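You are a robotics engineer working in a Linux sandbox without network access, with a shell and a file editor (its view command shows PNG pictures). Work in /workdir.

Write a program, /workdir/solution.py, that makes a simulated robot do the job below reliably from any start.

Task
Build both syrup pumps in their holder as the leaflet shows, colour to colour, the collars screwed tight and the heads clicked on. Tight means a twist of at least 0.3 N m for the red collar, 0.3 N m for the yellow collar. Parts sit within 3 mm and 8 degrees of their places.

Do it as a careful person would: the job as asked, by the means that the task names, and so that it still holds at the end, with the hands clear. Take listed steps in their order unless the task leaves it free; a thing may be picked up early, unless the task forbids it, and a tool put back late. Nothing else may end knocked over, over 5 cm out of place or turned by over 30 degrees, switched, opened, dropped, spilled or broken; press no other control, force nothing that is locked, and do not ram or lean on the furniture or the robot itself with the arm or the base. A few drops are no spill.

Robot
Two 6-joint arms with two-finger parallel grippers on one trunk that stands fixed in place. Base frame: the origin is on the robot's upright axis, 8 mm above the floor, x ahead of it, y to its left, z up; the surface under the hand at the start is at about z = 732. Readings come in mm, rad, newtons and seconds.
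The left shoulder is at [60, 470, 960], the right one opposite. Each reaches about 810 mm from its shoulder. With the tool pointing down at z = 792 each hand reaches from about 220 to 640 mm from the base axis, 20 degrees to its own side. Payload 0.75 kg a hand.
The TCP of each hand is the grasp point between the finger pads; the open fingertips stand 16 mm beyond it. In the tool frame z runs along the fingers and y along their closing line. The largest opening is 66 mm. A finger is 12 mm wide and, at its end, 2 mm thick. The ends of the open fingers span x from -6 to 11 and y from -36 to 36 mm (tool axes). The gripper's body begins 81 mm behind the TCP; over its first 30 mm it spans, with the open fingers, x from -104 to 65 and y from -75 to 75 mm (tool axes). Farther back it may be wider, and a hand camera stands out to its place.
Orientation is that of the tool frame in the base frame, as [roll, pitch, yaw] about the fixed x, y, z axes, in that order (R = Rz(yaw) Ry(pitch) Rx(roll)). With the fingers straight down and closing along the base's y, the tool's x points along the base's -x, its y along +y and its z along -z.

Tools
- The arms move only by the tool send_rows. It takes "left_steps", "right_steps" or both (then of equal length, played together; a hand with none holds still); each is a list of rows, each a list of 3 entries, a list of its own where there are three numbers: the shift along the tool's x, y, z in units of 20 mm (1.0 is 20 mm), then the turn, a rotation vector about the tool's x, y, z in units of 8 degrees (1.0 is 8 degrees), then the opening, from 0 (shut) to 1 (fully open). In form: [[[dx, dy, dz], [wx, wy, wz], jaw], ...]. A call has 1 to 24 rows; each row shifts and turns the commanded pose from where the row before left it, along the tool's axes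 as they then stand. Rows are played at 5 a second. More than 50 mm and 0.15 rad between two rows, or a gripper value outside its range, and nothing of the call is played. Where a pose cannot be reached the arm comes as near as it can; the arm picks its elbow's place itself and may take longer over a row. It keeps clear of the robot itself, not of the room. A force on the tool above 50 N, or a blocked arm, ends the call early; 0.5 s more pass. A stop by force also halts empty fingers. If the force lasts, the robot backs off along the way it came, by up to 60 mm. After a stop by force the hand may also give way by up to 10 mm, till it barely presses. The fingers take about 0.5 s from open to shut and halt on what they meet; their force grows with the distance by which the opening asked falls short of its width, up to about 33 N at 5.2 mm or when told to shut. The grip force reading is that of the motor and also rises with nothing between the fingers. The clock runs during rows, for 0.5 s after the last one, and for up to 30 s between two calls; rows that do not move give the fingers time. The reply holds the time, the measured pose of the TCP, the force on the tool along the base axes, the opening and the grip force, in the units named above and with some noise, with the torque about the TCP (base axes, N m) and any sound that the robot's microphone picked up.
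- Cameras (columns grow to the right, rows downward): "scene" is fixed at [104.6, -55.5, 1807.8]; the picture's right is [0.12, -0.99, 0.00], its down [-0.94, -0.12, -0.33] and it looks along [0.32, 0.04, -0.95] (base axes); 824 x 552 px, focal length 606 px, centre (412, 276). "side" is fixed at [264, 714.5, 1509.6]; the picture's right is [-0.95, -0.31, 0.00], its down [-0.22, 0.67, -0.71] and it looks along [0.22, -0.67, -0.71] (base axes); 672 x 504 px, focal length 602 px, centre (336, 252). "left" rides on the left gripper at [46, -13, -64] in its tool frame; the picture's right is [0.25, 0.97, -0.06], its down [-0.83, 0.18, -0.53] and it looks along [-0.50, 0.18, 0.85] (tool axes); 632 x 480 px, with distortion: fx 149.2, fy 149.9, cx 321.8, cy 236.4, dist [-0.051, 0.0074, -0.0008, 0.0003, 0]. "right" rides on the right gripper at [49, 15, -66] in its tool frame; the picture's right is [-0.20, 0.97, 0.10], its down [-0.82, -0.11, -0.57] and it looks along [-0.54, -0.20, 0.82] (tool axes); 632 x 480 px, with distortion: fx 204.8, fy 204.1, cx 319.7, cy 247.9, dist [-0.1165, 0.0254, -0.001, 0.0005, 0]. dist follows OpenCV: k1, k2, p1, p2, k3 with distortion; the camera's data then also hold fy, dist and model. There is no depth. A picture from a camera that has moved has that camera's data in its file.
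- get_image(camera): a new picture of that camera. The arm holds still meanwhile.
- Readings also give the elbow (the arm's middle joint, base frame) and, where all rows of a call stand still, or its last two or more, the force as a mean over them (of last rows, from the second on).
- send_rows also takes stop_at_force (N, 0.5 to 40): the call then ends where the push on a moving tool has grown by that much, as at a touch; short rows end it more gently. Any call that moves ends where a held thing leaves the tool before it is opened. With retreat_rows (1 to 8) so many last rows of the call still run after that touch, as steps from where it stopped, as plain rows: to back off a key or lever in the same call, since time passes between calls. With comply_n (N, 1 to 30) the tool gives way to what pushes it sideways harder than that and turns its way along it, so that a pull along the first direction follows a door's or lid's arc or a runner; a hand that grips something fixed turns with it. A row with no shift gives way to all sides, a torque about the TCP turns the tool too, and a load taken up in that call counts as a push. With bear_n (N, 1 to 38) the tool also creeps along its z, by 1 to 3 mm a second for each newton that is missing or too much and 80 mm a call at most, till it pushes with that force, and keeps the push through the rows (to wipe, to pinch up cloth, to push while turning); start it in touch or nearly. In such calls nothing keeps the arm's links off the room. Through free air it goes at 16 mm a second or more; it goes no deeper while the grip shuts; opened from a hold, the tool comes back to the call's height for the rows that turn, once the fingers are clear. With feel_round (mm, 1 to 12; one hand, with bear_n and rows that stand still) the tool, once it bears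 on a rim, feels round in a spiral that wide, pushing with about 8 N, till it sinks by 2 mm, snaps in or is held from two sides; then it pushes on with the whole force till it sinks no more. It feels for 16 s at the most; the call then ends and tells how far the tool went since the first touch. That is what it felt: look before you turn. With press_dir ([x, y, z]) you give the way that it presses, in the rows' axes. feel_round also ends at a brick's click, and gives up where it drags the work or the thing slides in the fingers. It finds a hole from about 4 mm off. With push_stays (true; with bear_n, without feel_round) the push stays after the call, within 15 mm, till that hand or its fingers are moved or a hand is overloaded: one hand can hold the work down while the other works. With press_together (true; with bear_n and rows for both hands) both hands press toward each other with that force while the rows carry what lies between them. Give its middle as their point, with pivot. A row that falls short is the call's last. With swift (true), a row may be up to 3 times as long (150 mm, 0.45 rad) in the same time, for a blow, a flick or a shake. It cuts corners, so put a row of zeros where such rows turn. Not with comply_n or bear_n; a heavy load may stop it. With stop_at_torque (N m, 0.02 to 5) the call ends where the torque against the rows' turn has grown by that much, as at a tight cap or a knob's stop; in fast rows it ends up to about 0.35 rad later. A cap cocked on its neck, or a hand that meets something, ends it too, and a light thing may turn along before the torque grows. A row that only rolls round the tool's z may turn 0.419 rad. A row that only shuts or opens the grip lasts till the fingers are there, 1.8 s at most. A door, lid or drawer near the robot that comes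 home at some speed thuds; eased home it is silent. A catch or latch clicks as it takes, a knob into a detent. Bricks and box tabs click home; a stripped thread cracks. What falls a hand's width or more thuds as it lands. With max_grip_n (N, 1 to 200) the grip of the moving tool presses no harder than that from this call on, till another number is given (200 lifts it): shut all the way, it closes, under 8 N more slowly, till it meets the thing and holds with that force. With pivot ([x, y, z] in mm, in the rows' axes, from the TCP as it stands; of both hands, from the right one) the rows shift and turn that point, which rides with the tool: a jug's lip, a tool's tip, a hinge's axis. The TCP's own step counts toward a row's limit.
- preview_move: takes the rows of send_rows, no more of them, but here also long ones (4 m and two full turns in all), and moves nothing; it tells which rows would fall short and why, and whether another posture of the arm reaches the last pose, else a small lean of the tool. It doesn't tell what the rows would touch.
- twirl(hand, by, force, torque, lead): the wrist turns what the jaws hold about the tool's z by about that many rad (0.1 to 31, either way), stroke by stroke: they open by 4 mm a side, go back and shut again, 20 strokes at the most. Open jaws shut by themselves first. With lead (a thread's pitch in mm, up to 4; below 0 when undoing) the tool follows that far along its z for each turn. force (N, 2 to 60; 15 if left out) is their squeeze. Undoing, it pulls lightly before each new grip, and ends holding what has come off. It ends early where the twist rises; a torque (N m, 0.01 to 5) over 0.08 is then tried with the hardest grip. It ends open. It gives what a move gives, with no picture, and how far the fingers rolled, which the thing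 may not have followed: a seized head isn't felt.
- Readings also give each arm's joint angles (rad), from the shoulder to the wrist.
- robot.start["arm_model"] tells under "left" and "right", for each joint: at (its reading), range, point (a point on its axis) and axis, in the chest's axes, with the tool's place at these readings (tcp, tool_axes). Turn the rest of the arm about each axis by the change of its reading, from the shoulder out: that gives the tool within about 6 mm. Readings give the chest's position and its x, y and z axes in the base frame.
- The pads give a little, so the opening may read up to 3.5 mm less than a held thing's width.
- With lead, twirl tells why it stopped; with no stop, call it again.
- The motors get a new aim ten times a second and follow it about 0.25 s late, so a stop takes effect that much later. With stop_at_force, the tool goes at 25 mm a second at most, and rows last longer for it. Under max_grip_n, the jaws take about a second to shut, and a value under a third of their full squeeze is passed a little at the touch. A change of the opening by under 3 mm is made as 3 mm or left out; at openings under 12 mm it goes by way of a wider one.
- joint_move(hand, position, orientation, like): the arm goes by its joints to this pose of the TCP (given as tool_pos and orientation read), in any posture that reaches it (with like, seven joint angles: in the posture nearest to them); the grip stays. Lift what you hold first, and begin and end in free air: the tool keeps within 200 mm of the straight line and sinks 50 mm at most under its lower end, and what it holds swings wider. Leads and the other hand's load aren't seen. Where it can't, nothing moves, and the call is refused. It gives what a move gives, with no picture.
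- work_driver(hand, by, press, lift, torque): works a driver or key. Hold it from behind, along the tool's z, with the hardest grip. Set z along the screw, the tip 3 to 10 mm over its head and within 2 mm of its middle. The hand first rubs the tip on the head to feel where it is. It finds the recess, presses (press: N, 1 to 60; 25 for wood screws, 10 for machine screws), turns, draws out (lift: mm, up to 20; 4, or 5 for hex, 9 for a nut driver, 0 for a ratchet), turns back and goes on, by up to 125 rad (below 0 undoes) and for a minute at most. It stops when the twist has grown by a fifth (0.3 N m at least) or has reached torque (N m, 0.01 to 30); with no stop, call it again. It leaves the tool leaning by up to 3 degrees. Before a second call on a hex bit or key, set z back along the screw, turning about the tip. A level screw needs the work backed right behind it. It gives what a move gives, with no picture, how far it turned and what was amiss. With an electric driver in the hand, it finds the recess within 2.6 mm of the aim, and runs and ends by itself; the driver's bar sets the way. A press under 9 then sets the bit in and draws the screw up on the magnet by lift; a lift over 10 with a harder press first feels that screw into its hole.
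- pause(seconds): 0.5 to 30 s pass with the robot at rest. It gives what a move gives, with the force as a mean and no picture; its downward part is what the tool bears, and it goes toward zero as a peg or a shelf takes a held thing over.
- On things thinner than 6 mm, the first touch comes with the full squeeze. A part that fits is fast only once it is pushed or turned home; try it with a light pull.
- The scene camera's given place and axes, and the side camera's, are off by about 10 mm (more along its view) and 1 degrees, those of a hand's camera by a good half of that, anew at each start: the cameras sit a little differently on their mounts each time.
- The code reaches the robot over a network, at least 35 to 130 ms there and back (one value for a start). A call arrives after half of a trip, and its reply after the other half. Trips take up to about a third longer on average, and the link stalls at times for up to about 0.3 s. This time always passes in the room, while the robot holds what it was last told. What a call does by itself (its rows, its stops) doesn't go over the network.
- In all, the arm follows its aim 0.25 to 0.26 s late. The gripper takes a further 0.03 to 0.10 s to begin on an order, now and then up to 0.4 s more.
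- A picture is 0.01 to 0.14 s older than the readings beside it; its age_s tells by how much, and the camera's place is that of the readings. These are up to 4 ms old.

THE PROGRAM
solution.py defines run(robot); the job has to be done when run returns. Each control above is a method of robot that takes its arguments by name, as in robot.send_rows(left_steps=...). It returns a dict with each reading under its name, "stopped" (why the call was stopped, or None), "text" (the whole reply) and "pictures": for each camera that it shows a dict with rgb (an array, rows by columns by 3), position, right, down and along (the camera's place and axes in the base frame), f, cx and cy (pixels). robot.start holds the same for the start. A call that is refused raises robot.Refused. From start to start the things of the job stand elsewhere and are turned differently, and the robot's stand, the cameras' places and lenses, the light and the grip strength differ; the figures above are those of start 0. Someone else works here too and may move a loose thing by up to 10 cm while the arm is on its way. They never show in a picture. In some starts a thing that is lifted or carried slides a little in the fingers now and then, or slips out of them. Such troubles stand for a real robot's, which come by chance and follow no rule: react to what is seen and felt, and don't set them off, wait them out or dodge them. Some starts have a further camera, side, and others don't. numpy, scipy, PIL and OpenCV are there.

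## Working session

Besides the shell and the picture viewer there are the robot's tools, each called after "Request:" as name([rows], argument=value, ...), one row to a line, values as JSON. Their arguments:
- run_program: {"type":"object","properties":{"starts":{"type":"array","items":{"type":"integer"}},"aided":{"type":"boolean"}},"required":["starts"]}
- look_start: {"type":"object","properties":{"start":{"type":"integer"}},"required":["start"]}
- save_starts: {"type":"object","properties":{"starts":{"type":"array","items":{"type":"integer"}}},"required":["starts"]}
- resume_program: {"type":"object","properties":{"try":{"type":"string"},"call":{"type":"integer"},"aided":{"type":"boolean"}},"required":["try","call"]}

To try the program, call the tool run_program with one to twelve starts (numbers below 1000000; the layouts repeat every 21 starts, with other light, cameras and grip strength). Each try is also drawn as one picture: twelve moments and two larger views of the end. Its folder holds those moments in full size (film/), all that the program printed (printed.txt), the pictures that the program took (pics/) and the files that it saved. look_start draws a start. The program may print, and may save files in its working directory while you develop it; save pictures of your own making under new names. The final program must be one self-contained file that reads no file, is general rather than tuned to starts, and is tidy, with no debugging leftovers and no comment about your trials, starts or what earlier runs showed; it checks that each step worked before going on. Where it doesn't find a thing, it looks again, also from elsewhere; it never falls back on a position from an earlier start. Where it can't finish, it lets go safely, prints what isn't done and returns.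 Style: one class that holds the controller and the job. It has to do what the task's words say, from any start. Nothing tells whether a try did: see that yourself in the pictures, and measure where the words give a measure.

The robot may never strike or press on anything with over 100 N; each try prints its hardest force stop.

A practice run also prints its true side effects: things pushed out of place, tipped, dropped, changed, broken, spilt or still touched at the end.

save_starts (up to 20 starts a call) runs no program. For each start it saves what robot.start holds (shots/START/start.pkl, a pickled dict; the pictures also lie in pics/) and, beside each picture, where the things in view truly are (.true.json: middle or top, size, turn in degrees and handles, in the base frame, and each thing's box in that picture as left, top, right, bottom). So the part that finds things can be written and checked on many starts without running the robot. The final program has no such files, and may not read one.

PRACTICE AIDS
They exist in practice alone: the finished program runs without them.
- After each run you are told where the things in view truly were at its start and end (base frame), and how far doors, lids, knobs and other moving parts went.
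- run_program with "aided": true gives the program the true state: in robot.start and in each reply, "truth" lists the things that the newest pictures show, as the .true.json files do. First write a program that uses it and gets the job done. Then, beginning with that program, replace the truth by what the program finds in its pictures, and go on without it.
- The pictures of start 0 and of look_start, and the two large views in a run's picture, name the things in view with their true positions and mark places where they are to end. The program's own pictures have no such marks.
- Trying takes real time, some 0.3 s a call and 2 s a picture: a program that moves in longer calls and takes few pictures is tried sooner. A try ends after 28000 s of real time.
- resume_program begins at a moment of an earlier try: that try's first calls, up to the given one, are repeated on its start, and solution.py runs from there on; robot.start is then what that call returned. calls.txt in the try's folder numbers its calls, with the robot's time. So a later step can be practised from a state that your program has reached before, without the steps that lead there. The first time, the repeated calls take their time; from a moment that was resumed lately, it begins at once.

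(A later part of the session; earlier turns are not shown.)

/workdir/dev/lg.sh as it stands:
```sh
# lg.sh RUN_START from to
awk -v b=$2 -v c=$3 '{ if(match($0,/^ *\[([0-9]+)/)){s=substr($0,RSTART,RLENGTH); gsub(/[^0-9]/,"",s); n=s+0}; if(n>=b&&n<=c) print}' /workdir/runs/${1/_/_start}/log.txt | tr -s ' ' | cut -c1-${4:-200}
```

```bash
cd /workdir && ls && wc -l src/* && bash dev/lg.sh 032_41 55 140 220
```

```text
dev
pics
runs
shots
solution.py
src
start0
tmp
   183 src/10_geometry.py
   126 src/20_shapes.py
   307 src/30_vision.py
    89 src/35_tables.py
   307 src/40_estimate.py
   246 src/45_find.py
   212 src/50_motion.py
   139 src/55_look.py
   252 src/60_handle.py
   240 src/70_job.py
  2101 total
[56 140s] look2 0.64 [0.64, 0.67] bottle at [535.6 94.3 42.6] ax [ 0.4 -0.3] yaw 1 ERR [ 11.1 -27.1 1.7] tyaw -89.0 moved 0.7 1.2
[56 140s] settle [-0.4 0.3 -0.5] -> [-0.4 0.3 -0.5] 0
[63 148s] lower 29.2/2N 28.0/11N 27.9/12N 21.9/2N 15.2/3N 6.4/3N 0.5/2N xy [-0.7 0.7]
[65 148s] look2 0.70 [0.7] bottle at [535. 95.2 4.9] ax [ 0.4 -0.6] yaw 3 ERR [ 10.6 -26.7 1.3] tyaw -87.0 moved 1.6 1.1
[69 152s] look2 0.74 [0.74] bottle at [535.6 95.5 4.5] ax [ 0.2 -0.7] yaw 3 ERR [ 11.2 -26.9 0.7] tyaw -87.0 moved 0.8 0.3
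[69 152s] CHECKPOINT bottle yellow 1
[69 152s] plan bottle yellow -1.8 right tilt 25 g88 None 0.3s
[72 163s] look1 0.76 [0.76] bottle at [ 495.5 -375. -0. ] ax [-0.1 0.1] yaw 10 ERR [ 7.6 -25.1 1.3] tyaw -171.0 moved 0.2 0.2
[74 164s] look1 0.73 [0.73] bottle at [ 495.7 -374.9 -0.1] ax [-0.2 0.1] yaw 9 ERR [ 7.5 -25.2 1.4] tyaw -171.0 moved 0.2 0.5
[76 167s] settle [-0.1 0.1 -0.2] -> [-0.1 0.1 -0.2] 0
[77 168s] grip 33.2 33.0
[79 170s] look1 0.75 [0.75] bottle at [ 494.6 -375.5 24.1] ax [0.1 0.1] yaw 10 ERR [ 7.4 -25.7 1.2] tyaw -170.0 moved 0.7 0.3
[83 181s] look2 0.43 [0.43, 0.47, 0.48] bottle at [538.6 -14.2 59.8] ax [0.7 0.7] yaw 3 ERR [ 9.8 -26.4 -0.6] tyaw 179.0 moved 1.2 0.9
[87 184s] look2 0.47 [0.47, 0.31, 0.42] bottle at [540.1 -16.2 38.5] ax [0.8 0.7] yaw 2 ERR [ 10.2 -26.4 -0.3] tyaw 178.0 moved 0.9 0.7
[92 189s] settle [-1.1 -2.4 -4.9] -> [-0.4 -0.4 -0.3] 5
[97 194s] lower 29.8/10N 29.2/12N 29.1/14N 29.5/11N 29.9/-2N xy [0.2 0.2]
[99 194s] look2 0.45 [0.45, 0.47, 0.46] bottle at [541. -15. 34.6] ax [0.5 0.9] yaw 4 ERR [ 9.5 -25.9 -0.4] tyaw 179.0 moved 3.6 2.3
yellow bottle: the bottle did not go in; trying again
[101 199s] CHECKPOINT bottle yellow 2
[105 204s] look2 0.51 [0.51, 0.58, 0.59] bottle at [542.3 -13.1 61.1] ax [-1.6 -1.3] yaw 2 ERR [ 10.1 -26.8 0.1] tyaw 178.0 moved 4.1 2.7
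[109 207s] look2 0.50 [0.5, 0.52, 0.53] bottle at [540.8 -13.8 42.7] ax [-0.1 -0.3] yaw 1 ERR [ 9.4 -26. 0.4] tyaw 179.0 moved 0.2 1.7
[109 207s] settle [-0.4 -0.1 -0.7] -> [-0.4 -0.1 -0.7] 0
[114 213s] lower 29.7/2N 28.0/9N 27.8/13N 27.8/13N 27.3/11N xy [ 0.7 -0.2]
[116 213s] look2 0.54 [0.54, 0.53, 0.55] bottle at [542.7 -13.2 32.5] ax [-0.6 -0.4] yaw 2 ERR [ 8.8 -26.4 0.7] tyaw -179.0 moved 1.5 0.7
yellow bottle: the bottle did not go in; trying again
[118 218s] CHECKPOINT bottle yellow 3
[124 234s] look2 0.64 [0.64, 0.69] bottle at [307.6 84.3 34.3] ax [-0.2 -1.9] yaw 39 ERR [ 10.5 -24.6 0.9] tyaw -141.0 moved 3.5 2.2
[127 236s] look2 0.58 [0.58, 0.55, 0.59] bottle at [308.8 81.8 12.3] ax [ 0.1 -0.3] yaw 40 ERR [ 10.1 -25.5 0.9] tyaw -140.0 moved 0.6 0.4
[129 239s] lower 0.8/4N xy [1.1 0.4]
[133 242s] look2 0.58 [0.58, 0.59, 0.63] bottle at [311.2 82.3 0.1] ax [-0. -0.2] yaw 40 ERR [ 10.9 -25.1 1.1] tyaw -140.0 moved 0.4 0.5
[133 242s] CHECKPOINT bottle yellow 4
[133 242s] plan bottle yellow -2.7 right tilt 25 g88 None 0.2s
yellow bottle: the right arm finds no free way; trying again
[135 249s] CHECKPOINT bottle yellow 5
[135 249s] plan bottle yellow -2.7 right tilt 25 g88 None 0.2s
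yellow bottle: the right arm finds no free way; trying again
[137 256s] CHECKPOINT bottle yellow 6
[137 256s] plan bottle yellow -2.7 right tilt 25 g88 None 0.3s
yellow bottle: the right arm finds no free way; trying again
[137 256s] CHECKPOINT bottle yellow 7
[137 256s] plan bottle yellow -2.7 right tilt 25 g88 None 0.2s
yellow bottle: the right arm finds no free way; trying again
[137 256s] CHECKPOINT bottle yellow 8
[137 256s] plan bottle yellow -2.7 right tilt 25 g88 None 0.4s
yellow bottle: the right arm finds no free way; trying again
[137 256s] CHECKPOINT bottle yellow 9
[137 256s] plan bottle yellow -2.7 right tilt 25 g88 None 0.2s
yellow bottle: the right arm finds no free way; trying again
[137 256s] CHECKPOINT bottle yellow 10
[137 256s] plan bottle yellow -2.7 right tilt 25 g88 None 0.2s
yellow bottle: the right arm finds no free way; trying again
[137 256s] CHECKPOINT bottle yellow 11
[137 256s] plan bottle yellow -2.7 right tilt 25 g88 None 0.2s
yellow bottle: the right arm finds no free way; trying again
[137 256s] CHECKPOINT bottle yellow 12
[137 256s] plan bottle yellow -2.7 right tilt 25 g88 None 0.3s
yellow bottle: the right arm finds no free way; trying again
[137 256s] CHECKPOINT bottle yellow 13
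[137 256s] plan bottle yellow -2.7 right tilt 25 g88 None 0.6s
yellow bottle: the right arm finds no free way; trying again
[137 256s] CHECKPOINT bottle yellow 14
[137 256s] plan bottle yellow -2.7 right tilt 25 g88 None 0.2s
yellow bottle: the right arm finds no free way; trying again
Stopped: too many setbacks. Not done: yellow bottle, red barrel, yellow barrel, red ball, yellow ball, red spring, yellow spring, red plunger, yellow plunger, red collar, yellow collar, red head, yellow head
END cpu 93 MB 422
```

```bash
cd /workdir && cat src/50_motion* 
```

```text
    # ------------------------------------------------------------ moving

    def shoulder(self, arm):
        return self.stand.pose @ shift(SHOULDERS[arm.hand]) @ arm.errors[0].pose

    def postures(self, arm, tools):
        """Rough joint angles for an array of tool poses, and which of them are in easy reach."""
        joints = solve_joints(inverse(self.shoulder(arm)) @ tools)
        joints[..., 1:] -= [error.pose[(axis + 2) % 3, (axis + 1) % 3]
                            for error, (_, axis) in zip(arm.errors, JOINTS)][1:]
        return joints, ((joints > JOINT_LOW) & (joints < JOINT_HIGH)).all(-1)

    def joints_for(self, arm, tool):
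        """The joint readings at which the tool truly has this pose."""
        joints = goal = self.postures(arm, tool)[0]
        for _ in range(4):
            joints = joints + wrap(goal - self.postures(arm, self.tool(arm, joints))[0])
        return joints

    def take_command(self, arm):
        """Rows count from the last command; this makes it a known one without moving the arm."""
        arm.aim, arm.way, arm.trim = arm.joints, np.zeros(6), np.zeros(6)
        arm.command = link_poses(arm.aim + joint_lag(arm.aim, arm.way))[-1]
        self.take_readings(self.robot.joint_move(
            hand=arm.hand, position=(arm.command[:3, 3] + SHOULDERS[arm.hand]).tolist(),
            orientation=Rotation.from_matrix(arm.command[:3, :3]).as_euler('xyz').tolist()))

    def play(self, arm, path, **options):
        """Sends the arm through joint readings, making up for its lag."""
        rows = []
        for joints in path:
            change = joints - arm.aim
            arm.aim, arm.way = joints, np.where(abs(change) > 2e-4, np.sign(change), arm.way)
            goal = link_poses(joints + joint_lag(joints, arm.way) + arm.trim)[-1]
            for command in stations(arm.command, goal, 48):
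                step, arm.command = untwist(inverse(arm.command) @ command), command
                rows.append([(step[:3] / 20).tolist(), (step[3:] / np.radians(8)).tolist(),
                             float(arm.opening / 66)])
        for start in range(0, len(rows), 24):
            self.take_readings(self.robot.send_rows(
                **{f'{arm.hand}_steps': rows[start:start + 24]}, **options))
            stopped = self.reply['stopped']
            if stopped:
                self.knocks += 'held thing' not in stopped
                self.take_command(arm)
                raise RuntimeError(stopped)

    def set_jaws(self, arm, opening, **options):
        arm.opening = np.clip(opening, 0, 66)
        self.play(arm, [arm.aim], **options)

    def line(self, arm, start, end, step):
        return [self.joints_for(arm, pose) for pose in stations(start, end, step)]

    def glide(self, arm, tool, step=5):
        """A straight move that eases to its end."""
        path = [arm.aim] + self.line(arm, self.tool(arm, arm.aim), tool, 8)
        self.play(arm, paced(path, step))

    def correct(self, arm, point, gains):
        """Trims the command by shares of how far a point of the tool is off its aim."""
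        error = apply(self.tool(arm, arm.aim), point) - apply(self.tool(arm), point)
        step = np.linalg.solve(jacobian(arm.joints, point),
                               np.r_[np.clip(error, -6, 6) * gains, 0, 0, 0])
        if abs(step[0]) > 6e-4:
            arm.way[0] = np.sign(step[0])
        arm.trim = arm.trim + step

    def sink(self, arm, tool, point=PAD):
        """Goes on down to a pose, making up for the error that the way down has left so far."""
        self.correct(arm, point, (0.8, 0.8, 0.9))
        return self.glide(arm, tool, 7)

    def settle(self, arm, tool, point=PAD, tolerance=(0.7, 0.7, 1.4)):
        """Jogs single joints until a point of the tool is where it should be.

        The joints that aren't needed are left slack, so that friction keeps them still.
        """
        weights = np.r_[1 / np.array(tolerance), 35, 35, 35]
        trims = np.tile(arm.trim, (3, 1))                    # for each way that a joint can go
        for jogs in range(24):
            error = weights * np.r_[apply(tool, point) - apply(self.tool(arm), point), 0, 0, 0]
            if norm(error) < 1.15 + 0.06 * jogs or arm.force[2] > 12:
                break
            rates = weights[:, None] * jacobian(arm.joints, point)
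            steps = np.linalg.pinv(rates * JOINT_SETS[:, None]) @ error * JOINT_SETS
            step = steps[np.argmin(norm(steps @ rates.T - error, axis=1) ** 2
                                   + JOINT_SETS @ JOG_COSTS)]
            trims[arm.way.astype(int), range(6)] += 0.6 * (arm.aim - arm.joints)
            arm.aim, arm.way = arm.joints + 0.8 * step, np.sign(step)
            arm.trim = trims[arm.way.astype(int), range(6)]
            self.play(arm, [arm.aim])

    def travel(self, arm, tool, opening=66):
        """Moves through free air to a pose, over the things and clear of the other arm."""
        path = self.route(arm, tool)
        if path is None:
            self.rest(self.other(arm))
            path = self.route(arm, tool)
        if path is None:
            raise RuntimeError(f'the {arm.hand} arm finds no free way')
        if not arm.held:
            arm.opening = min(opening, 66)
        arm.trim = arm.trim * 0.3
        self.play(arm, paced(path, 24 if arm.held else 36))

    def other(self, arm):
        return self.arms['left' if arm.hand == 'right' else 'right']

    def rest(self, arm):
        home = shift(270, 500 * arm.side, 290) @ attitude(0, 0.1)
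        path = self.route(arm, home)
        if path is not None and norm(self.tool(arm)[:3, 3] - home[:3, 3]) > 30:
            self.play(arm, paced(path, 24 if arm.held else 36))

    # ------------------------------------------------------------ planning

    def relief(self, ignore=(), planned=()):
        """A height map of what stands on the table, widened by each of the margins."""
        clouds = [PLATFORM] + [
            apply(thing.pose, self.size_of(thing) * solid.points)
            for thing in (*self.things, *planned) if thing.arm is None and thing not in ignore
            for solid in model(thing.kind, thing.colour).solids]
        for holder, side in itertools.product(self.all_of('holder'), (1, -1)):
            wall = side * max(740, 710 - side * holder.pose[1, 3])   # past the table and the robot
            clouds.append(apply(holder.pose, corners((-900, wall, 0), (900, 2 * wall, 900))))
        heights = np.zeros(MAP_SIZE[::-1], np.int16)
        for cloud in sorted(clouds, key=lambda points: points[:, 2].max()):
            fill(heights, (cloud[:, :2] - MAP_CORNER) / MAP_CELL, round(cloud[:, 2].max()))
        layers = [heights]
        for growth in np.diff(MARGINS) // MAP_CELL:
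            disc = cv2.getStructuringElement(cv2.MORPH_ELLIPSE, (2 * growth + 1,) * 2)
            layers.append(cv2.dilate(layers[-1], disc))
        return np.dstack(layers)

    def all_of(self, kind):
        return [thing for thing in self.things if thing.kind == kind]

    def clouds(self, arm, tools, width, loaded=False):
        """Points of the fingers (with their load) and of the rest of the arm at tool poses."""
        pieces = [apply(pose, skin(kind, side))
                  for kind, side, pose in self.hand_pieces(arm, width)]
        load = [apply(arm.held.pose, self.scale * skin(arm.held.kind, arm.held.colour))
                ] if loaded and arm.held else []
        forearms = self.shoulder(arm) @ link_poses(self.postures(arm, tools)[0])[2]
        return (apply(tools, np.vstack(pieces[:2] + load)),
                np.concatenate([apply(tools, np.vstack(pieces[2:])),
                                apply(forearms, skin('forearm'))], -2))

    def clearance(self, arm, tools, width, relief, loaded=False):
        """The sideways room around the arm at tool poses; negative where it collides."""
        fingers, body = self.clouds(arm, tools, width, loaded)
        return np.minimum(room_around(relief, fingers + Z), room_around(relief, body - 4 * Z) - 2)

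    def gap_to_other(self, arm, tools, others=None):
        other = self.other(arm)
        theirs = self.clouds(other, self.tool(other) if others is None else others, 66, True)
        mine = self.clouds(arm, tools, 66, True)
        tree = cKDTree(np.concatenate(theirs, -2).reshape(-1, 3))
        return tree.query(np.concatenate(mine, -2), distance_upper_bound=80)[0].min(-1)

    def route(self, arm, goal):
        """Joint readings along the lowest way to a pose that leaves room, or None."""
        start, relief = self.tool(arm, arm.aim), self.relief()
        ends, width = np.array([start, goal]), arm.width if arm.held else 66
        least_gap = min(45, self.gap_to_other(arm, start) - 3)
        end_room = np.minimum(self.clearance(arm, ends, width, relief, True), 16)
        best_room, best = -1, None
        for level in (0, 130, 180, 230, 280, 340):
            rises = np.maximum(level - ends[:, 2, 3], 0)
            tops = [self.raised(arm, pose, rise) for pose, rise in zip(ends, rises)]
            first, last = (self.joints_for(arm, pose) for pose in tops)
            across = np.linspace(first, last, int(abs(last - first).max() / 0.04) + 2)
            up, down = self.line(arm, start, tops[0], 20), self.line(arm, tops[1], goal, 20)
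            path = np.array([arm.aim, *up, *across, *down])
            tools = np.array([self.tool(arm, joints) for joints in path])
            if (abs(np.diff(path, axis=0)).max() > 0.5
                    or self.gap_to_other(arm, tools).min() < least_gap):
                continue
            to_ends = norm(tools[:, None, :3, 3] - ends[:, :3, 3], axis=2)
            tools[:, 2, 3] -= np.minimum(to_ends.min(1) / 3, 20)
            wanted = np.minimum((end_room + to_ends / 4).min(1) - 7, 20)
            spare = (self.clearance(arm, tools, width, relief, True) - wanted).min()
            if spare >= 0:
                return path
            if spare + 12 > best_room:
                best_room, best = spare + 12, path
        return best

    def raised(self, arm, tool, rise):
        """The pose lifted, and drawn toward the shoulder as far as the reach asks for."""
        inward = (self.shoulder(arm)[:3, 3] - tool[:3, 3]) * (1, 1, 0)
        options = np.array([shift(rise * (Z + pull * inward / norm(inward))) @ tool
                            for pull in (0, 0.15, 0.3, 0.5, 0.8)])
        return options[np.argmax(self.postures(arm, options)[0][:, 2] > JOINT_LOW[2])]

    def merits(self, arm, tools, width, relief, rise, allowed=True):
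        """How good each tool pose is to work at, coming down by rise; -inf where it won't do."""
        joints, usable = self.postures(arm, tools)
        above, usable_above = self.postures(arm, shift(rise * Z) @ tools)
        usable &= usable_above & (tools[..., 2, 2] < -0.1) & allowed
        room = np.full(usable.shape, -1.0)
        room[usable] = self.clearance(arm, tools[usable], width, relief)
        elbow, wrist = np.moveaxis(np.minimum(joints, above)[..., [2, 4]], -1, 0)
        merit = (-12 / np.maximum(room + 1, 1) - 100 * np.maximum(joints[..., 1] - 1.08, 0) ** 2
                 - 8 * np.maximum(1 - elbow, 0) ** 2 - 8 * np.maximum(0.65 - wrist, 0) ** 2
                 - 0.3 * joints[..., 3] ** 2 - 0.1 * joints[..., 5] ** 2
                 - 3 * (1 + tools[..., 2, 2]))
        for mishap in self.mishaps:
            merit -= 3 * np.exp(-np.square((tools - mishap) / (0.7, 0.7, 0.7, 60)).sum((-2, -1)))
        return np.where(room >= 0, merit, -np.inf)
```

```bash
cd /workdir && cat src/60_handle* 
```

```text
    # ------------------------------------------------------------ choosing grasps

    def stack(self, colour):
        return [thing for thing in self.things if thing.pump == colour]

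    def fitted(self, kind, colour):
        return next((thing for thing in self.stack(colour) if thing.kind == kind), None)

    def seat(self, kind, colour):
        """The upright pose in which a part is to rest in its pump."""
        holder = self.all_of('holder')[0]
        if kind == 'holder':
            return holder.pose @ shift(self.scale * (50 if colour == holder.colour else -50) * Y)
        base = self.fitted(PARTS[kind].on, colour)
        under = base.pose if base else self.seat(PARTS[kind].on, colour)
        return shift(apply(under, self.scale * PARTS[kind].seat * Z)) @ turn(2, yaw_of(holder.pose))

    def mouth(self, colour):
        """The top of a pump as it stands: what the next part goes into or over."""
        return max([apply(self.seat('holder', colour), self.scale * 35 * Z)] + [
            apply(thing.pose, self.scale * model(thing.kind, thing.colour).box[-1, 2] * Z)
            for thing in self.stack(colour)], key=lambda point: point[2])

    def drop_off(self, kind, colour):
        """Where a part is let go in its pump, and how far it has to come down to there."""
        pose = shift(self.scale * PARTS[kind].drop * Z) @ self.seat(kind, colour)
        return pose, max(self.mouth(colour)[2] - pose[2, 3], 0) + 25

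    def opening_for(self, grip):
        return min(self.scale * grip.width + JAW_ROOM, 66)

    def grasps(self, thing, grip, pose):
        """Tool poses, by tilt and heading, that hold a thing which has this pose."""
        tools = (pose @ shift(self.scale * grip.level * Z) @ attitude(HEADINGS, TILTS)
                 @ shift(grip.depth * Z))
        if thing.kind == 'ball':                             # any deeper, and they pinch its post
            edges = np.where(abs(TILTS) < 0.7, 2.5 * Z, 3.8 * np.sign(TILTS) * X)
            tools = tools @ np.array([[shift(-edge)] for edge in edges])
        ground = apply(pose, self.scale * skin(thing.kind, thing.colour))[:, 2].min()
        lowest = apply(tools, FINGERTIPS)[..., 2].min(-1)
        tools[..., 2, 3] += np.maximum(np.clip(ground, 0, 11) + 1 - lowest, 0)
        return tools

    def grasp_merits(self, thing, grip, pose, relief, rise=HOVER):
        """The merits of those grasps, by arm, tilt and heading."""
        tools, tilts = self.grasps(thing, grip, pose), np.degrees(abs(TILTS)).round()
        slope = abs(tools[..., 2, 1])
        allowed = (slope < grip.slope) & (tilts == tilts.clip(*grip.tilts)) & (grip.cost < np.inf)
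        return np.array([self.merits(arm, tools, self.opening_for(grip), relief, rise, allowed)
                         for arm in self.arms.values()]) - grip.cost - 25 * slope ** 2

    def picks(self, thing, pose, relief):
        return [self.grasp_merits(thing, grip, pose, relief) for grip in GRIPS[thing.kind]]

    def place_merits(self, thing, merits):
        """What each grasp is worth at a place where the thing may be turned by its period."""
        return np.max([np.roll(merits, k, -1)
                       for k in range(0, len(HEADINGS), PARTS[thing.kind].period // 10)], 0)

    def stopovers(self, thing, relief):
        """Poses on free spots of the table in which a thing can be put down for another grasp."""
        room = MAP_CELL * cv2.distanceTransform(np.uint8(relief[..., 0] < 1), cv2.DIST_L2, 3)
        rows, columns = np.mgrid[:MAP_SIZE[1], :MAP_SIZE[0]]
        spots = MAP_CORNER + MAP_CELL * np.dstack([columns, rows])
        pockets = [self.seat('holder', colour)[:2, 3] for colour in COLOURS]
        room = np.minimum.reduce([room] + [norm(spots - pocket, axis=2) - 70 for pocket in pockets])
        shape, poses = model(thing.kind, thing.colour), []
        for wish in ((360, 0), (360, 160), (360, -160)):
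            cost = norm(spots - wish, axis=2) + 8 * np.maximum(shape.radius + 30 - room, 0)
            spot = shift(*spots.reshape(-1, 2)[cost.argmin()], 0)
            poses += [spot @ turn(2, yaw) for yaw in HEADINGS[:PARTS[thing.kind].period // 10:4]]
            if self.pose_of(thing)[2, 2] < 0.7:
                poses += [spot @ turn(2, yaw) @ self.resting(thing, pitch) for yaw in HEADINGS[::6]
                          for pitch in LOOKS[thing.kind].rests if pitch % 180]
        return poses

    def plan(self, thing, colour, direct=True):
        """The best move to get a loose thing into its pump, or to a stopover on the way there."""
        relief, grips = self.relief([thing]), GRIPS[thing.kind]
        goal, rise = self.drop_off(thing.kind, colour)
        picks = self.picks(thing, thing.pose, relief)
        places = self.place_merits(thing, self.grasp_merits(
            thing, grips[0], goal, self.relief([thing] + self.stack(colour)), rise))
        options = [(picks[0] + places, grips[0], None)] if direct else []
        if not options or options[0][0].max() < AWKWARD:
            for pose in self.stopovers(thing, relief):
                again = self.picks(thing, pose, relief)
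                onward = max((again[0] + places).max(), -50 + 10 * pose[2, 2]) - STOPOVER_COST
                options += [(here + self.place_merits(thing, there) + onward, grip, pose)
                            for grip, here, there in zip(grips, picks, again)]
        merits, grip, stopover = max(options, key=lambda option: option[0].max())
        arm, *grasp = np.unravel_index(merits.argmax(), merits.shape)
        return Record(merit=merits.max(), arm=list(self.arms.values())[arm], grip=grip,
                      tool=self.grasps(thing, grip, thing.pose)[tuple(grasp)], stopover=stopover)

    # ------------------------------------------------------------ handling

    def grips(self, arm):
        width = self.scale * arm.grip.width
        return 0.7 * width - 3 < arm.width < width + 4

    def approach(self, arm, thing, grip, tool):
        """Brings the open fingers round a thing, following it as the camera sees it better."""
        arm.grip, spot = grip, self.scale * grip.level * Z
        offset = shift(-apply(thing.pose, spot)) @ tool

        def above(rise):
            return shift(apply(thing.pose, spot) + rise * Z) @ offset

        self.rest(self.other(arm))
        self.travel(arm, above(HOVER), self.opening_for(grip))
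        for rise in (24, 8, 0):
            if rise and self.look(thing, arm) < SEEN:
                self.forget(thing)
                raise RuntimeError(f'the {thing.kind} is not where it was seen')
            if not thing.pump and any(norm((one.pose - tool)[:2, 3]) < 220
                                      for one in self.doubted()):
                raise RuntimeError(f'a thing near the {thing.kind} has been moved')
            self.sink(arm, above(rise))
        self.settle(arm, above(0), tolerance=(1.1, 1.1, 1.1))
        if norm(apply(self.tool(arm), PAD) - apply(above(0), PAD)) > 4.5:
            raise RuntimeError(f'the fingers do not get round the {thing.kind}')

    def pick(self, arm, thing, grip, tool):
        self.approach(arm, thing, grip, tool)
        self.set_jaws(arm, 0, max_grip_n=PARTS[thing.kind].force)
        self.hand_over(thing, arm)
        self.loosen([thing], (0.7, 1.5, 0.7), (0.03, 0.05, 0.06), self.tool(arm) @ shift(PAD))
        for rack in self.all_of('rack'):
            if (abs(apply(inverse(rack.pose), self.middle_of(thing))) < (140, 60, 80)).all():
                self.loosen([rack], (2, 2, 0), (0, 0, 0.015))
        self.lift(arm, 25)
        if not self.grips(arm):
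            raise RuntimeError(f'the fingers missed the {thing.kind}')
        self.look(thing, arm)

    def lift(self, arm, rise):
        self.glide(arm, self.raised(arm, self.tool(arm, arm.aim), rise), 12)

    def release(self, arm, rise=40):
        self.hand_over(arm.held, None)
        self.clicked = False
        self.set_jaws(arm, arm.width + JAW_ROOM + 2)
        self.lift(arm, rise)

    def bring(self, arm, goal, rise, ignore=()):
        """Carries the held thing to rise above a goal.  Gives the yaw there that suits the arm."""
        thing = arm.held
        goals = goal @ turn(2, HEADINGS[::PARTS[thing.kind].period // 10])
        tools = goals @ inverse(thing.pose)
        merits = self.merits(arm, shift(3 * Z) @ tools, self.opening_for(arm.grip),
                             self.relief(ignore), rise - 10)
        if merits.max() == -np.inf:
            raise RuntimeError(f'the {thing.kind} sits in the fingers in a way that is of no use')
        tool = tools[merits.argmax()]
        self.travel(arm, shift(rise * Z) @ tool)
        self.watch(arm, goal[:3, 3] + (rise - 25) * Z, [shift((rise + 20) * Z) @ tool, tool])
        return shift(-goal[:3, 3]) @ goals[merits.argmax()]

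    def lower(self, arm, end, near=1):
        """Goes down to a pose in short steps, until it is near or is held up."""
        start, stalls = self.tool(arm, arm.aim), 0
        left = self.tool(arm)[2, 3] - end[2, 3]
        while left > (near if stalls < 2 else near + 2) and stalls < 4:
            height = max(left - 9, -2 * stalls)
            aim = between(end, start, [np.clip(height / max((start - end)[2, 3], 1), 0, 1)])[0]
            aim[2, 3] = end[2, 3] + height
            self.correct(arm, arm.held.pose[:3, 3], (0.5, 0.5, 0.4 * (arm.force[2] < 4)))
            self.glide(arm, aim)
            before, left = left, self.tool(arm)[2, 3] - end[2, 3]
            stalls = stalls + 1 if before - left < 2 else 0

    def set_down(self, arm, pose):
        thing = arm.held
        pose = shift(pose[:3, 3]) @ self.bring(arm, pose, 35)
        for gap in (12, 5):
            self.look(thing, self.other(arm), arm)
            self.sink(arm, shift(gap * Z) @ pose @ inverse(thing.pose), thing.pose[:3, 3])
        self.lower(arm, shift(-0.5 * Z) @ pose @ inverse(thing.pose))
        self.release(arm)
        self.put(thing, shift((thing.pose - pose)[:3, 3] * (1, 1, 0)) @ pose,
                 (2, 2, 0.4), (0.004, 0.004, 0.05))
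        if self.look(thing, self.other(arm), arm) < SEEN:
            self.forget(thing)

    def insert(self, arm, colour):
        """Lines the held part up with its pump and lowers it to where it is let go."""
        thing, other = arm.held, self.other(arm)
        lead = self.scale * PARTS[thing.kind].lead * Z
        yaw = self.bring(arm, *self.drop_off(thing.kind, colour), self.stack(colour))

        def over_mouth(gap):
            return shift(self.mouth(colour) + gap * Z - lead) @ yaw @ inverse(thing.pose)

        def goal():
            return shift(self.drop_off(thing.kind, colour)[0][:3, 3]) @ yaw

        self.check_held(arm)
        for gap in (13, 5):
            self.sink(arm, over_mouth(gap), apply(thing.pose, lead))
        self.check_held(arm)
        self.settle(arm, over_mouth(5), apply(thing.pose, lead))
        near = 4 if thing.kind in DROPPED_IN else 1          # the fingers must stay off the rim
        self.lower(arm, goal() @ inverse(thing.pose), near)
        self.shake_up(colour)
        self.look(thing, other, arm)
        error = untwist(inverse(goal()) @ self.pose_of(thing))
        if not self.clicked and (norm(error[:2]) > 4 or error[2] > near + 3.5
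                                 or norm(error[3:5]) > 0.15 or not self.grips(arm)):
            raise RuntimeError(f'the {thing.kind} did not go in')

    def shake_up(self, colour):
        """A pump has play in its pocket, and its parts in one another."""
        if self.stack(colour):
            self.loosen(self.stack(colour), (0.5, 0.5, 0.1), (0.006, 0.006, 0.015),
                        self.seat('bottle', colour))
        for thing in self.stack(colour):
            self.loosen([thing], 0.3, 0.006 * (thing.kind != 'bottle'))

    def recover(self):
        """After a setback: hands up and away, and what they have lost is missing again."""
        for arm in self.arms.values():
            self.mishaps.append(self.tool(arm))
            if arm.held and self.clicked:
                arm.held.pump = arm.held.colour
                self.release(arm)
            if arm.held and not self.grips(arm):
                self.forget(arm.held)
            if not arm.held and arm.opening == 0:
                self.set_jaws(arm, arm.width + JAW_ROOM)
            if self.tool(arm)[2, 3] < 220:
                self.lift(arm, 50)
        for thing in self.landmarks():
            if thing.arm is None and thing.kind != 'holder':
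                self.loosen([thing], (1, 1, 0), (0, 0, 0.01))

    def put_away(self, arm):
        """Sets the held thing down wherever the grasp allows."""
        thing, relief = arm.held, self.relief()
        spins = turn(2, HEADINGS[::PARTS[thing.kind].period // 10]) @ inverse(thing.pose)
        self.set_down(arm, max(self.stopovers(thing, relief), key=lambda pose: self.merits(
            arm, shift(3 * Z) @ pose @ spins, self.opening_for(arm.grip), relief, HOVER).max()))

    def empty_hands(self):
        for arm in self.arms.values():
            if arm.held:
                self.put_away(arm)

    def withdraw(self):
        for hand in ('left', 'right', 'left'):               # either may be in the other's way
            self.rest(self.arms[hand])
```

```bash
cd /workdir && cat src/70_job* src/35_tables*
```

```text
    # ------------------------------------------------------------ the steps of the job

    def check_seated(self, thing, arm, rise=0):
        """Sees that a part which was let go is in its seat, or at most rise above it."""
        self.loosen([thing], 1, 0.02)
        if self.look(thing, self.other(arm), arm) < SEEN:
            self.forget(thing)
            raise RuntimeError(f'the {thing.kind} is not in its pump')
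        if not self.is_seated(thing, thing.pump, rise):
            thing.pump = None
            raise RuntimeError(f'the {thing.kind} sits askew')

    def is_seated(self, thing, colour, rise=0):
        error = untwist(inverse(self.seat(thing.kind, colour)) @ thing.pose)[:3]
        return norm(error[:2]) < 7 and -4 < error[2] < rise + 3 and thing.pose[2, 2] > 0.99

    def count_in(self, thing, colour):
        self.missing.remove(thing)
        self.things.append(thing)
        self.put(thing, self.seat(thing.kind, colour), 0, 0)
        thing.pump = colour

    def check_dropped_in(self, thing, arm):
        """A part that fell down the barrel is out of sight; it must not turn up beside it."""
        colour = thing.pump
        self.forget(thing)
        self.search([self.snap(camera) for camera in self.lenses], [thing], 0.5)
        if thing in self.things:
            raise RuntimeError(f'the {thing.kind} fell beside its barrel')
        self.count_in(thing, colour)
        self.check_seated(self.fitted('barrel', colour), arm)

    def twist_on(self, arm, thing):
        """The torque, in N m, with which a thing resists turning clockwise about its axis."""
        lever = (self.tool(arm) - self.pose_of(thing))[:3, 3] / 1000
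        return arm.torque[2] + np.cross(lever, arm.force)[2]

    def swing(self, arm, tool, start, end):
        """Turns a tool pose about the upright through its pads, from one angle to another."""
        centre = shift(apply(tool, PAD))
        angles = np.linspace(start, end, int(abs(end - start) / 0.1) + 3)[1:]
        self.play(arm, [self.joints_for(arm, pose)
                        for pose in centre @ turn(2, angles) @ inverse(centre) @ tool])

    def plan_strokes(self, thing, grip):
        """The arm, first tool pose and angle of the best clockwise stroke on a fitted part."""
        tools = self.grasps(thing, grip, thing.pose)
        merits = self.grasp_merits(thing, grip, thing.pose, self.relief(self.stack(thing.pump)))
        merits[:, abs(TILTS[:, 0]) > 0.8] = -np.inf
        worst = np.minimum.accumulate([np.roll(merits, k, -1) for k in range(13)])[1:]
        worst += 3 * np.log(np.arange(1, 13))[:, None, None, None]
        steps, arm, *grasp = np.unravel_index(worst.argmax(), worst.shape)
        return list(self.arms.values())[arm], tools[tuple(grasp)], HEADINGS[steps + 1]

    def stroke(self, arm, collar, tool, span, twists):
        """Turns the collar until it is tight, by span at most.  Gives the angle that it went."""
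        angle = 0
        while angle < span and not self.is_tight(twists):
            rising = len(twists) > 4 and twists[-1] > np.median(twists) + 0.15
            step = min(np.radians(3 if rising else 11), span - angle + 1e-6)
            self.swing(arm, tool, -angle, -angle - step)
            angle += step
            twists.append(self.twist_on(arm, collar))
        return angle

    def is_tight(self, twists):
        """Well over the twist asked for, or over it for a while, as when the pads slip."""
        gains = np.array(twists[-4:]) - np.median(twists or 0)
        return len(twists) > 4 and (gains[-1] > 1.7 * TIGHT or np.sum(gains > TIGHT) >= 3)

    def tighten(self, collar):
        upright = shift(collar.pose[:3, 3]) @ turn(2, yaw_of(collar.pose))
        self.put(collar, upright, 0.7, 0.01)
        grip = GRIPS['collar'][0]
        arm, tool, span = self.plan_strokes(collar, grip)
        offset, twists, total = shift(-upright[:3, 3]) @ tool, [], 0
        self.approach(arm, collar, grip, tool)
        while True:
            tool = shift(collar.pose[:3, 3] - 1.5 * Z) @ offset
            self.set_jaws(arm, 0, max_grip_n=PARTS['collar'].force)
            angle = self.stroke(arm, collar, tool, span, twists)
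            total += angle
            self.set_jaws(arm, self.opening_for(grip))
            self.shake_up(collar.pump)
            if self.is_tight(twists) or total > 22:
                break
            self.swing(arm, tool, -angle, 0)
            self.loosen([collar], (0.5, 0.5, 1), 0)
            self.look(collar, arm)
            self.sink(arm, shift(collar.pose[:3, 3]) @ offset)
        self.lift(arm, HOVER + 10)
        self.check_seated(collar, arm)
        if not self.is_tight(twists):
            collar.pump = None
            raise RuntimeError('the collar does not get tight')

    def press(self, arm):
        """Pushes the held head straight down, harder step by step, until it clicks."""
        line = self.tool(arm, arm.aim)
        for _ in range(24):
            rates = jacobian(arm.joints, PAD)
            on_line = self.joints_for(arm, shift((self.tool(arm) - line)[2, 3] * Z) @ line)
            arm.trim = (arm.trim + 0.6 * (on_line - arm.joints) - 1.5 * rates[2] / STIFFNESS
                        - inverse(rates)[:, 2])
            self.play(arm, [arm.aim])
            if self.clicked or arm.force[2] > 42:
                break

    def aim_spout(self, head, arm):
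        """Turns the held head, which sits on its plunger, until its spout points the right way."""
        for _ in range(3):
            self.loosen([head], 0.5, (0.01, 0.01, 0.1))
            self.look(head, self.other(arm), arm)
            error = wrap(yaw_of(self.all_of('holder')[0].pose) - yaw_of(self.pose_of(head)))
            if abs(error) < np.radians(2.5):
                break
            self.swing(arm, self.tool(arm, arm.aim), 0, np.clip(error, -0.3, 0.3))

    def mount(self, arm, colour):
        """Puts the held part into its pump, fastens it and checks the result."""
        thing = arm.held
        self.insert(arm, colour)
        if thing.kind == 'head':
            relaxed = arm.trim
            if not self.clicked:
                self.press(arm)
            arm.trim = relaxed
            self.glide(arm, shift(-self.scale * PARTS['head'].drop * Z) @ self.tool(arm, arm.aim))
            if not self.clicked:
                raise RuntimeError('the head did not click')
            self.aim_spout(thing, arm)
        self.release(arm, HOVER + 10 if thing.kind == 'collar' else 40)
        thing.pump = colour
        if thing.kind == 'barrel':                           # it slides down the rest of the way
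            self.put(thing, self.seat('barrel', colour), 1, 0.01)
        if thing.kind in DROPPED_IN:
            self.check_dropped_in(thing, arm)
        else:
            self.check_seated(thing, arm, 8 * (thing.kind == 'collar'))
        if thing.kind == 'collar':
            self.tighten(thing)

    def loose_parts(self):
        return [thing for thing in self.things if thing.kind in PARTS and not thing.pump]

    def ease(self, thing, ignore=(), planned=()):
        return np.max(self.picks(thing, thing.pose, self.relief([thing, *ignore], planned)))

    def in_the_way(self):
        """A part that stands in a pocket of the holder, or that the pumps would shut in."""
        pumps = [Record(slot=None, kind=kind, colour=colour, pose=self.seat(kind, colour), arm=None)
                 for kind in ('bottle', 'collar', 'head') for colour in COLOURS]
        for thing in self.loose_parts():
            cloud = apply(thing.pose, self.scale * skin(thing.kind, thing.colour))
            gap = min(abs(apply(inverse(self.seat('holder', colour)), cloud)[:, :2]).max(1).min()
                      for colour in COLOURS)
            later = self.ease(thing, self.loose_parts(), pumps)
            if thing.kind != 'bottle' and (gap < 36 * self.scale or later < AWKWARD
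                                           and later < self.ease(thing, self.loose_parts()) - 1):
                return thing
        return None

    def first_to_move(self, thing):
        """The thing itself, or a part next to it that leaves the hand no room."""
        if self.ease(thing) > AWKWARD:
            return thing
        return max([thing] + self.loose_parts(),
                   key=lambda one: self.ease(thing, [one]) + STOPOVER_COST * (one is thing))

    def choose(self, kind, colour):
        """The loose part for a pump; of two alike, the one that leaves the better for the other."""
        loose = [one for one in self.all_of(kind) if not one.pump and one.colour in (None, colour)]
        if not loose:
            raise LookupError(f'a {kind} is not to be found')
        if len(loose) < 2:
            return loose[0]
        colours = sorted(COLOURS, key=lambda one: one != colour)
        return max(loose, loose[::-1], key=lambda pair: sum(
            max(self.plan(*move).merit, -99) for move in zip(pair, colours)))[0]

    def advance(self, kind, colour):
        """Makes the next move toward fitting a part."""
        for thing in self.doubted():
            self.forget(thing)
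        for thing in list(self.missing):
            if thing in self.missing and thing.sought < 1 + (thing.kind == kind):
                self.look_for(thing)
        thing = self.first_to_move(self.in_the_way() or self.choose(kind, colour))
        move = self.plan(thing, thing.colour or colour,
                         thing.kind == kind and thing.colour in (None, colour))
        if move.merit == -np.inf:
            self.forget(thing)
            raise RuntimeError(f'no hand can take the {thing.kind} as it lies')
        self.pick(move.arm, thing, move.grip, move.tool)
        if move.stopover is None:
            self.mount(move.arm, colour)
        else:
            self.set_down(move.arm, move.stopover)

    def steps(self):
        """What is left to fit, in the leaflet's order."""
        return [step for step in itertools.product(ORDER, COLOURS) if not self.fitted(*step)]

    def attempt(self, kind, colour, number):
        """One try at a step.  A part that is still held after two setbacks is gripped anew."""
        held = next((thing for thing in self.things if thing.arm), None)
        try:
            if not held:
                self.advance(kind, colour)
            elif number % 3 and held.arm.grip is GRIPS[kind][0] and held.colour in (None, colour):
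                self.mount(held.arm, colour)
            else:
                self.put_away(held.arm)
        except RuntimeError as setback:
            print(f'{colour} {kind}: {setback}; trying again')
            with suppress(RuntimeError):
                self.recover()

    def build(self):
        tries = Counter()
        try:
            self.survey()
            while self.steps():
                step = self.steps()[0]
                tries[step] += 1
                if tries[step] > 14 or self.knocks > 3:
                    raise LookupError('too many setbacks')
                self.attempt(*step, tries[step])
            print('Both pumps are built.')
        except (LookupError, RuntimeError, self.robot.Refused) as trouble:
            print(f'Stopped: {trouble}. Not done:',
                  ', '.join(f'{colour} {kind}' for kind, colour in self.steps()))
        for finish in (self.recover, self.empty_hands, self.withdraw):
            with suppress(RuntimeError, self.robot.Refused):
                finish()


def run(robot):
    PumpBuilder(robot).build()
# ---------------------------------------------------------------- the job

ORDER = ('bottle', 'barrel', 'ball', 'spring', 'plunger', 'collar', 'head')
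SCALED = ORDER + ('holder', 'rack')
DROPPED_IN = ('ball', 'spring')                              # these fall down the barrel
# force: how hard a part is held.  period: the turn after which it is the same again.
# on, seat: what it rests on, and how high up.  lead: the level on it that must hit the opening.
# drop: how far above its seat it is let go, or pressed from.
Part = namedtuple('Part', 'force period on seat lead drop')
PARTS = {'bottle': Part(200, 90, 'holder', 4, 0, 0),
         'barrel': Part(200, 10, 'bottle', 7.8, 33, 11),
         'ball': Part(7, 10, 'barrel', 35.4, 0, 65.5),
         'spring': Part(8, 10, 'barrel', 49.8, 0, 39),
         'plunger': Part(20, 10, 'barrel', 80, 0, 0),
         'collar': Part(200, 10, 'bottle', 82.2, 25, 5.8),
         'head': Part(200, 360, 'plunger', 42.3, 0, 5.8)}
HEADINGS, TILTS = np.radians(np.arange(0, 360, 10)), np.radians(np.arange(-180, 180, 5))[:, None]
ON_FACES = np.where(abs(np.sin(2 * HEADINGS)) < 0.1, 0, np.inf)
OFF_SPOUT = np.where(abs(np.sin(HEADINGS)) < 0.9, 4 * np.sin(HEADINGS) ** 6, np.inf)
# level, width: where the pads hold a part.  depth: how far they reach past that point.
# slope: how steep their closing line may be.  tilts: how the fingers may lean on the part.
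# cost: by heading.  A part is mounted by its first grip; the others only serve to fetch it.
Grip = namedtuple('Grip', 'level width depth slope tilts cost')
GRIPS = {'bottle': (Grip(88, 32, 0, 0.1, (0, 60), 0), Grip(40, 50, 0, 0.1, (45, 135), 3 + ON_FACES),
                    Grip(15, 50, 0, 0.1, (45, 180), 4 + ON_FACES)),
         'barrel': (Grip(87.2, 31, 3, 0.55, (0, 180), 0), Grip(50, 24, 0, 0.55, (45, 135), 3),
                    Grip(10, 8, 0, 0.4, (45, 180), 5)),
         'ball': (Grip(6, 12, 0, 0.1, (0, 180), 0),),
         'spring': (Grip(22, 17, 0, 0.4, (0, 100), 0), Grip(29, 17, 0, 0.4, (0, 45), 3),
                    Grip(8, 17, 0, 0.4, (80, 180), 1)),
         'plunger': (Grip(37, 10, 0, 0.4, (0, 135), 0), Grip(50, 7, 0, 0.4, (0, 135), 3),
                     Grip(6, 17, 0, 0.4, (45, 180), 2)),
         'collar': (Grip(10, 41, 0, 0.55, (0, 180), 0), Grip(16, 41, 0, 0.55, (0, 45), 2),
                    Grip(27, 31, 0, 0.55, (0, 100), 4)),
         'head': (Grip(15, 28, 0, 0.2, (0, 180), OFF_SPOUT),
                  Grip(20, 28, 0, 0.2, (0, 45), 3 + OFF_SPOUT))}
# hue (None: its colour), cuts: what gives a thing away, and at which levels of it.
# rests: the pitches at which it can rest.  yaws: the turns worth trying when it stands.
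LOOKS = {
    'holder': Record(hue='pale', cuts=(1.8,), rests=(0,), yaws=range(-20, 21, 5)),
    'rack': Record(hue='wood', cuts=(9,), rests=(0,), yaws=range(0, 360, 6)),
    'leaflet': Record(hue='pale', cuts=(1,), rests=(0,), yaws=range(-30, 31, 3)),
    'bottle': Record(hue=None, cuts=(50,), rests=(0, 90), yaws=range(0, 90, 18)),
    'collar': Record(hue=None, cuts=(14,), rests=(0, 90, 180), yaws=(0,)),
    'head': Record(hue=None, cuts=(15,), rests=(0, 180), yaws=range(0, 360, 15)),
    'barrel': Record(hue='pale', cuts=(50, 20, 80), rests=(0, 86), yaws=(0,)),
    'plunger': Record(hue='dark', cuts=(22, 9, 38), rests=(0, 95), yaws=(0,)),
    'ball': Record(hue='blue', cuts=(6,), rests=(0,), yaws=(0,)),
    'spring': Record(hue='pale', cuts=(10, 22), rests=(0, 90), yaws=(0,))}
SHADE = {'ball': 0.55}                                       # the light that reaches it when held
GRID_CELL = 3
GRID = np.dstack(np.meshgrid(np.arange(180, 940, GRID_CELL), np.arange(-750, 800, GRID_CELL)))
ARM_PLAY = np.repeat((0.35, 0.0012), 3)                      # what the encoders can't resolve
FINGERTIPS = corners((-1.5, -6, 16), (8.5, 6, 16))
HOVER, JAW_ROOM = 55, 12
TIGHT = 0.3                                                  # N m
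SEEN = 0.2                                                   # the least score of a thing in sight
AWKWARD, STOPOVER_COST = -9, 5                               # on the scale of the poses' merits
TABLE_SPOTS = np.array([(x, y) for y in (-500, -300, -90, 90, 300, 500) for x in (350, 520, 670)])
# x, y, z, heading and tilt of the left hand for a first look round; the right one mirrors it.
SURVEY = [(500, 300, 230, 10, 30), (480, 480, 230, 70, 0), (400, 400, 260, 0, 15),
          (450, 250, 230, -90, 0), (400, 250, 240, -160, -25), (400, 60, 220, -100, 15),
          (440, 100, 230, -40, 35), (330, 150, 220, 10, -5)]
MAP_CORNER, MAP_CELL, MAP_SIZE = np.array([0, -900]), 2, np.array([550, 950])
MARGINS = np.array([0, 2, 4, 6, 10, 16, 24, 32])
PLATFORM = corners((-50, -640, 0), (185, 640, 105))


def fill(image, cells, value):
    cv2.fillConvexPoly(image, cv2.convexHull(np.round(cells).astype(np.int32)), value)


def footprint_filter(clouds):
    """A filter that answers to the ground that these clouds cover, against a border round it."""
    half = int(abs(np.vstack(clouds)[:, :2]).max() / GRID_CELL) + 6
    inside = np.zeros((2 * half + 1,) * 2, F32)
    for cloud in clouds:
        fill(inside, cloud[:, :2] / GRID_CELL + half, 1)
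    border = cv2.dilate(inside, np.ones((9, 9))) - cv2.dilate(inside, np.ones((3, 3)))
    return inside / inside.sum() - 0.7 * border / border.sum()


def room_around(relief, points):
    """The widest margin at which a whole cloud of points stays above a height map."""
    cells = np.clip((points[..., :2] - MAP_CORNER) / MAP_CELL + 0.5, 0, MAP_SIZE - 1).astype(int)
    above = (relief[cells[..., 1], cells[..., 0]] < points[..., 2:]).all(-2)
    return np.r_[-20, MARGINS][above.sum(-1)]
```

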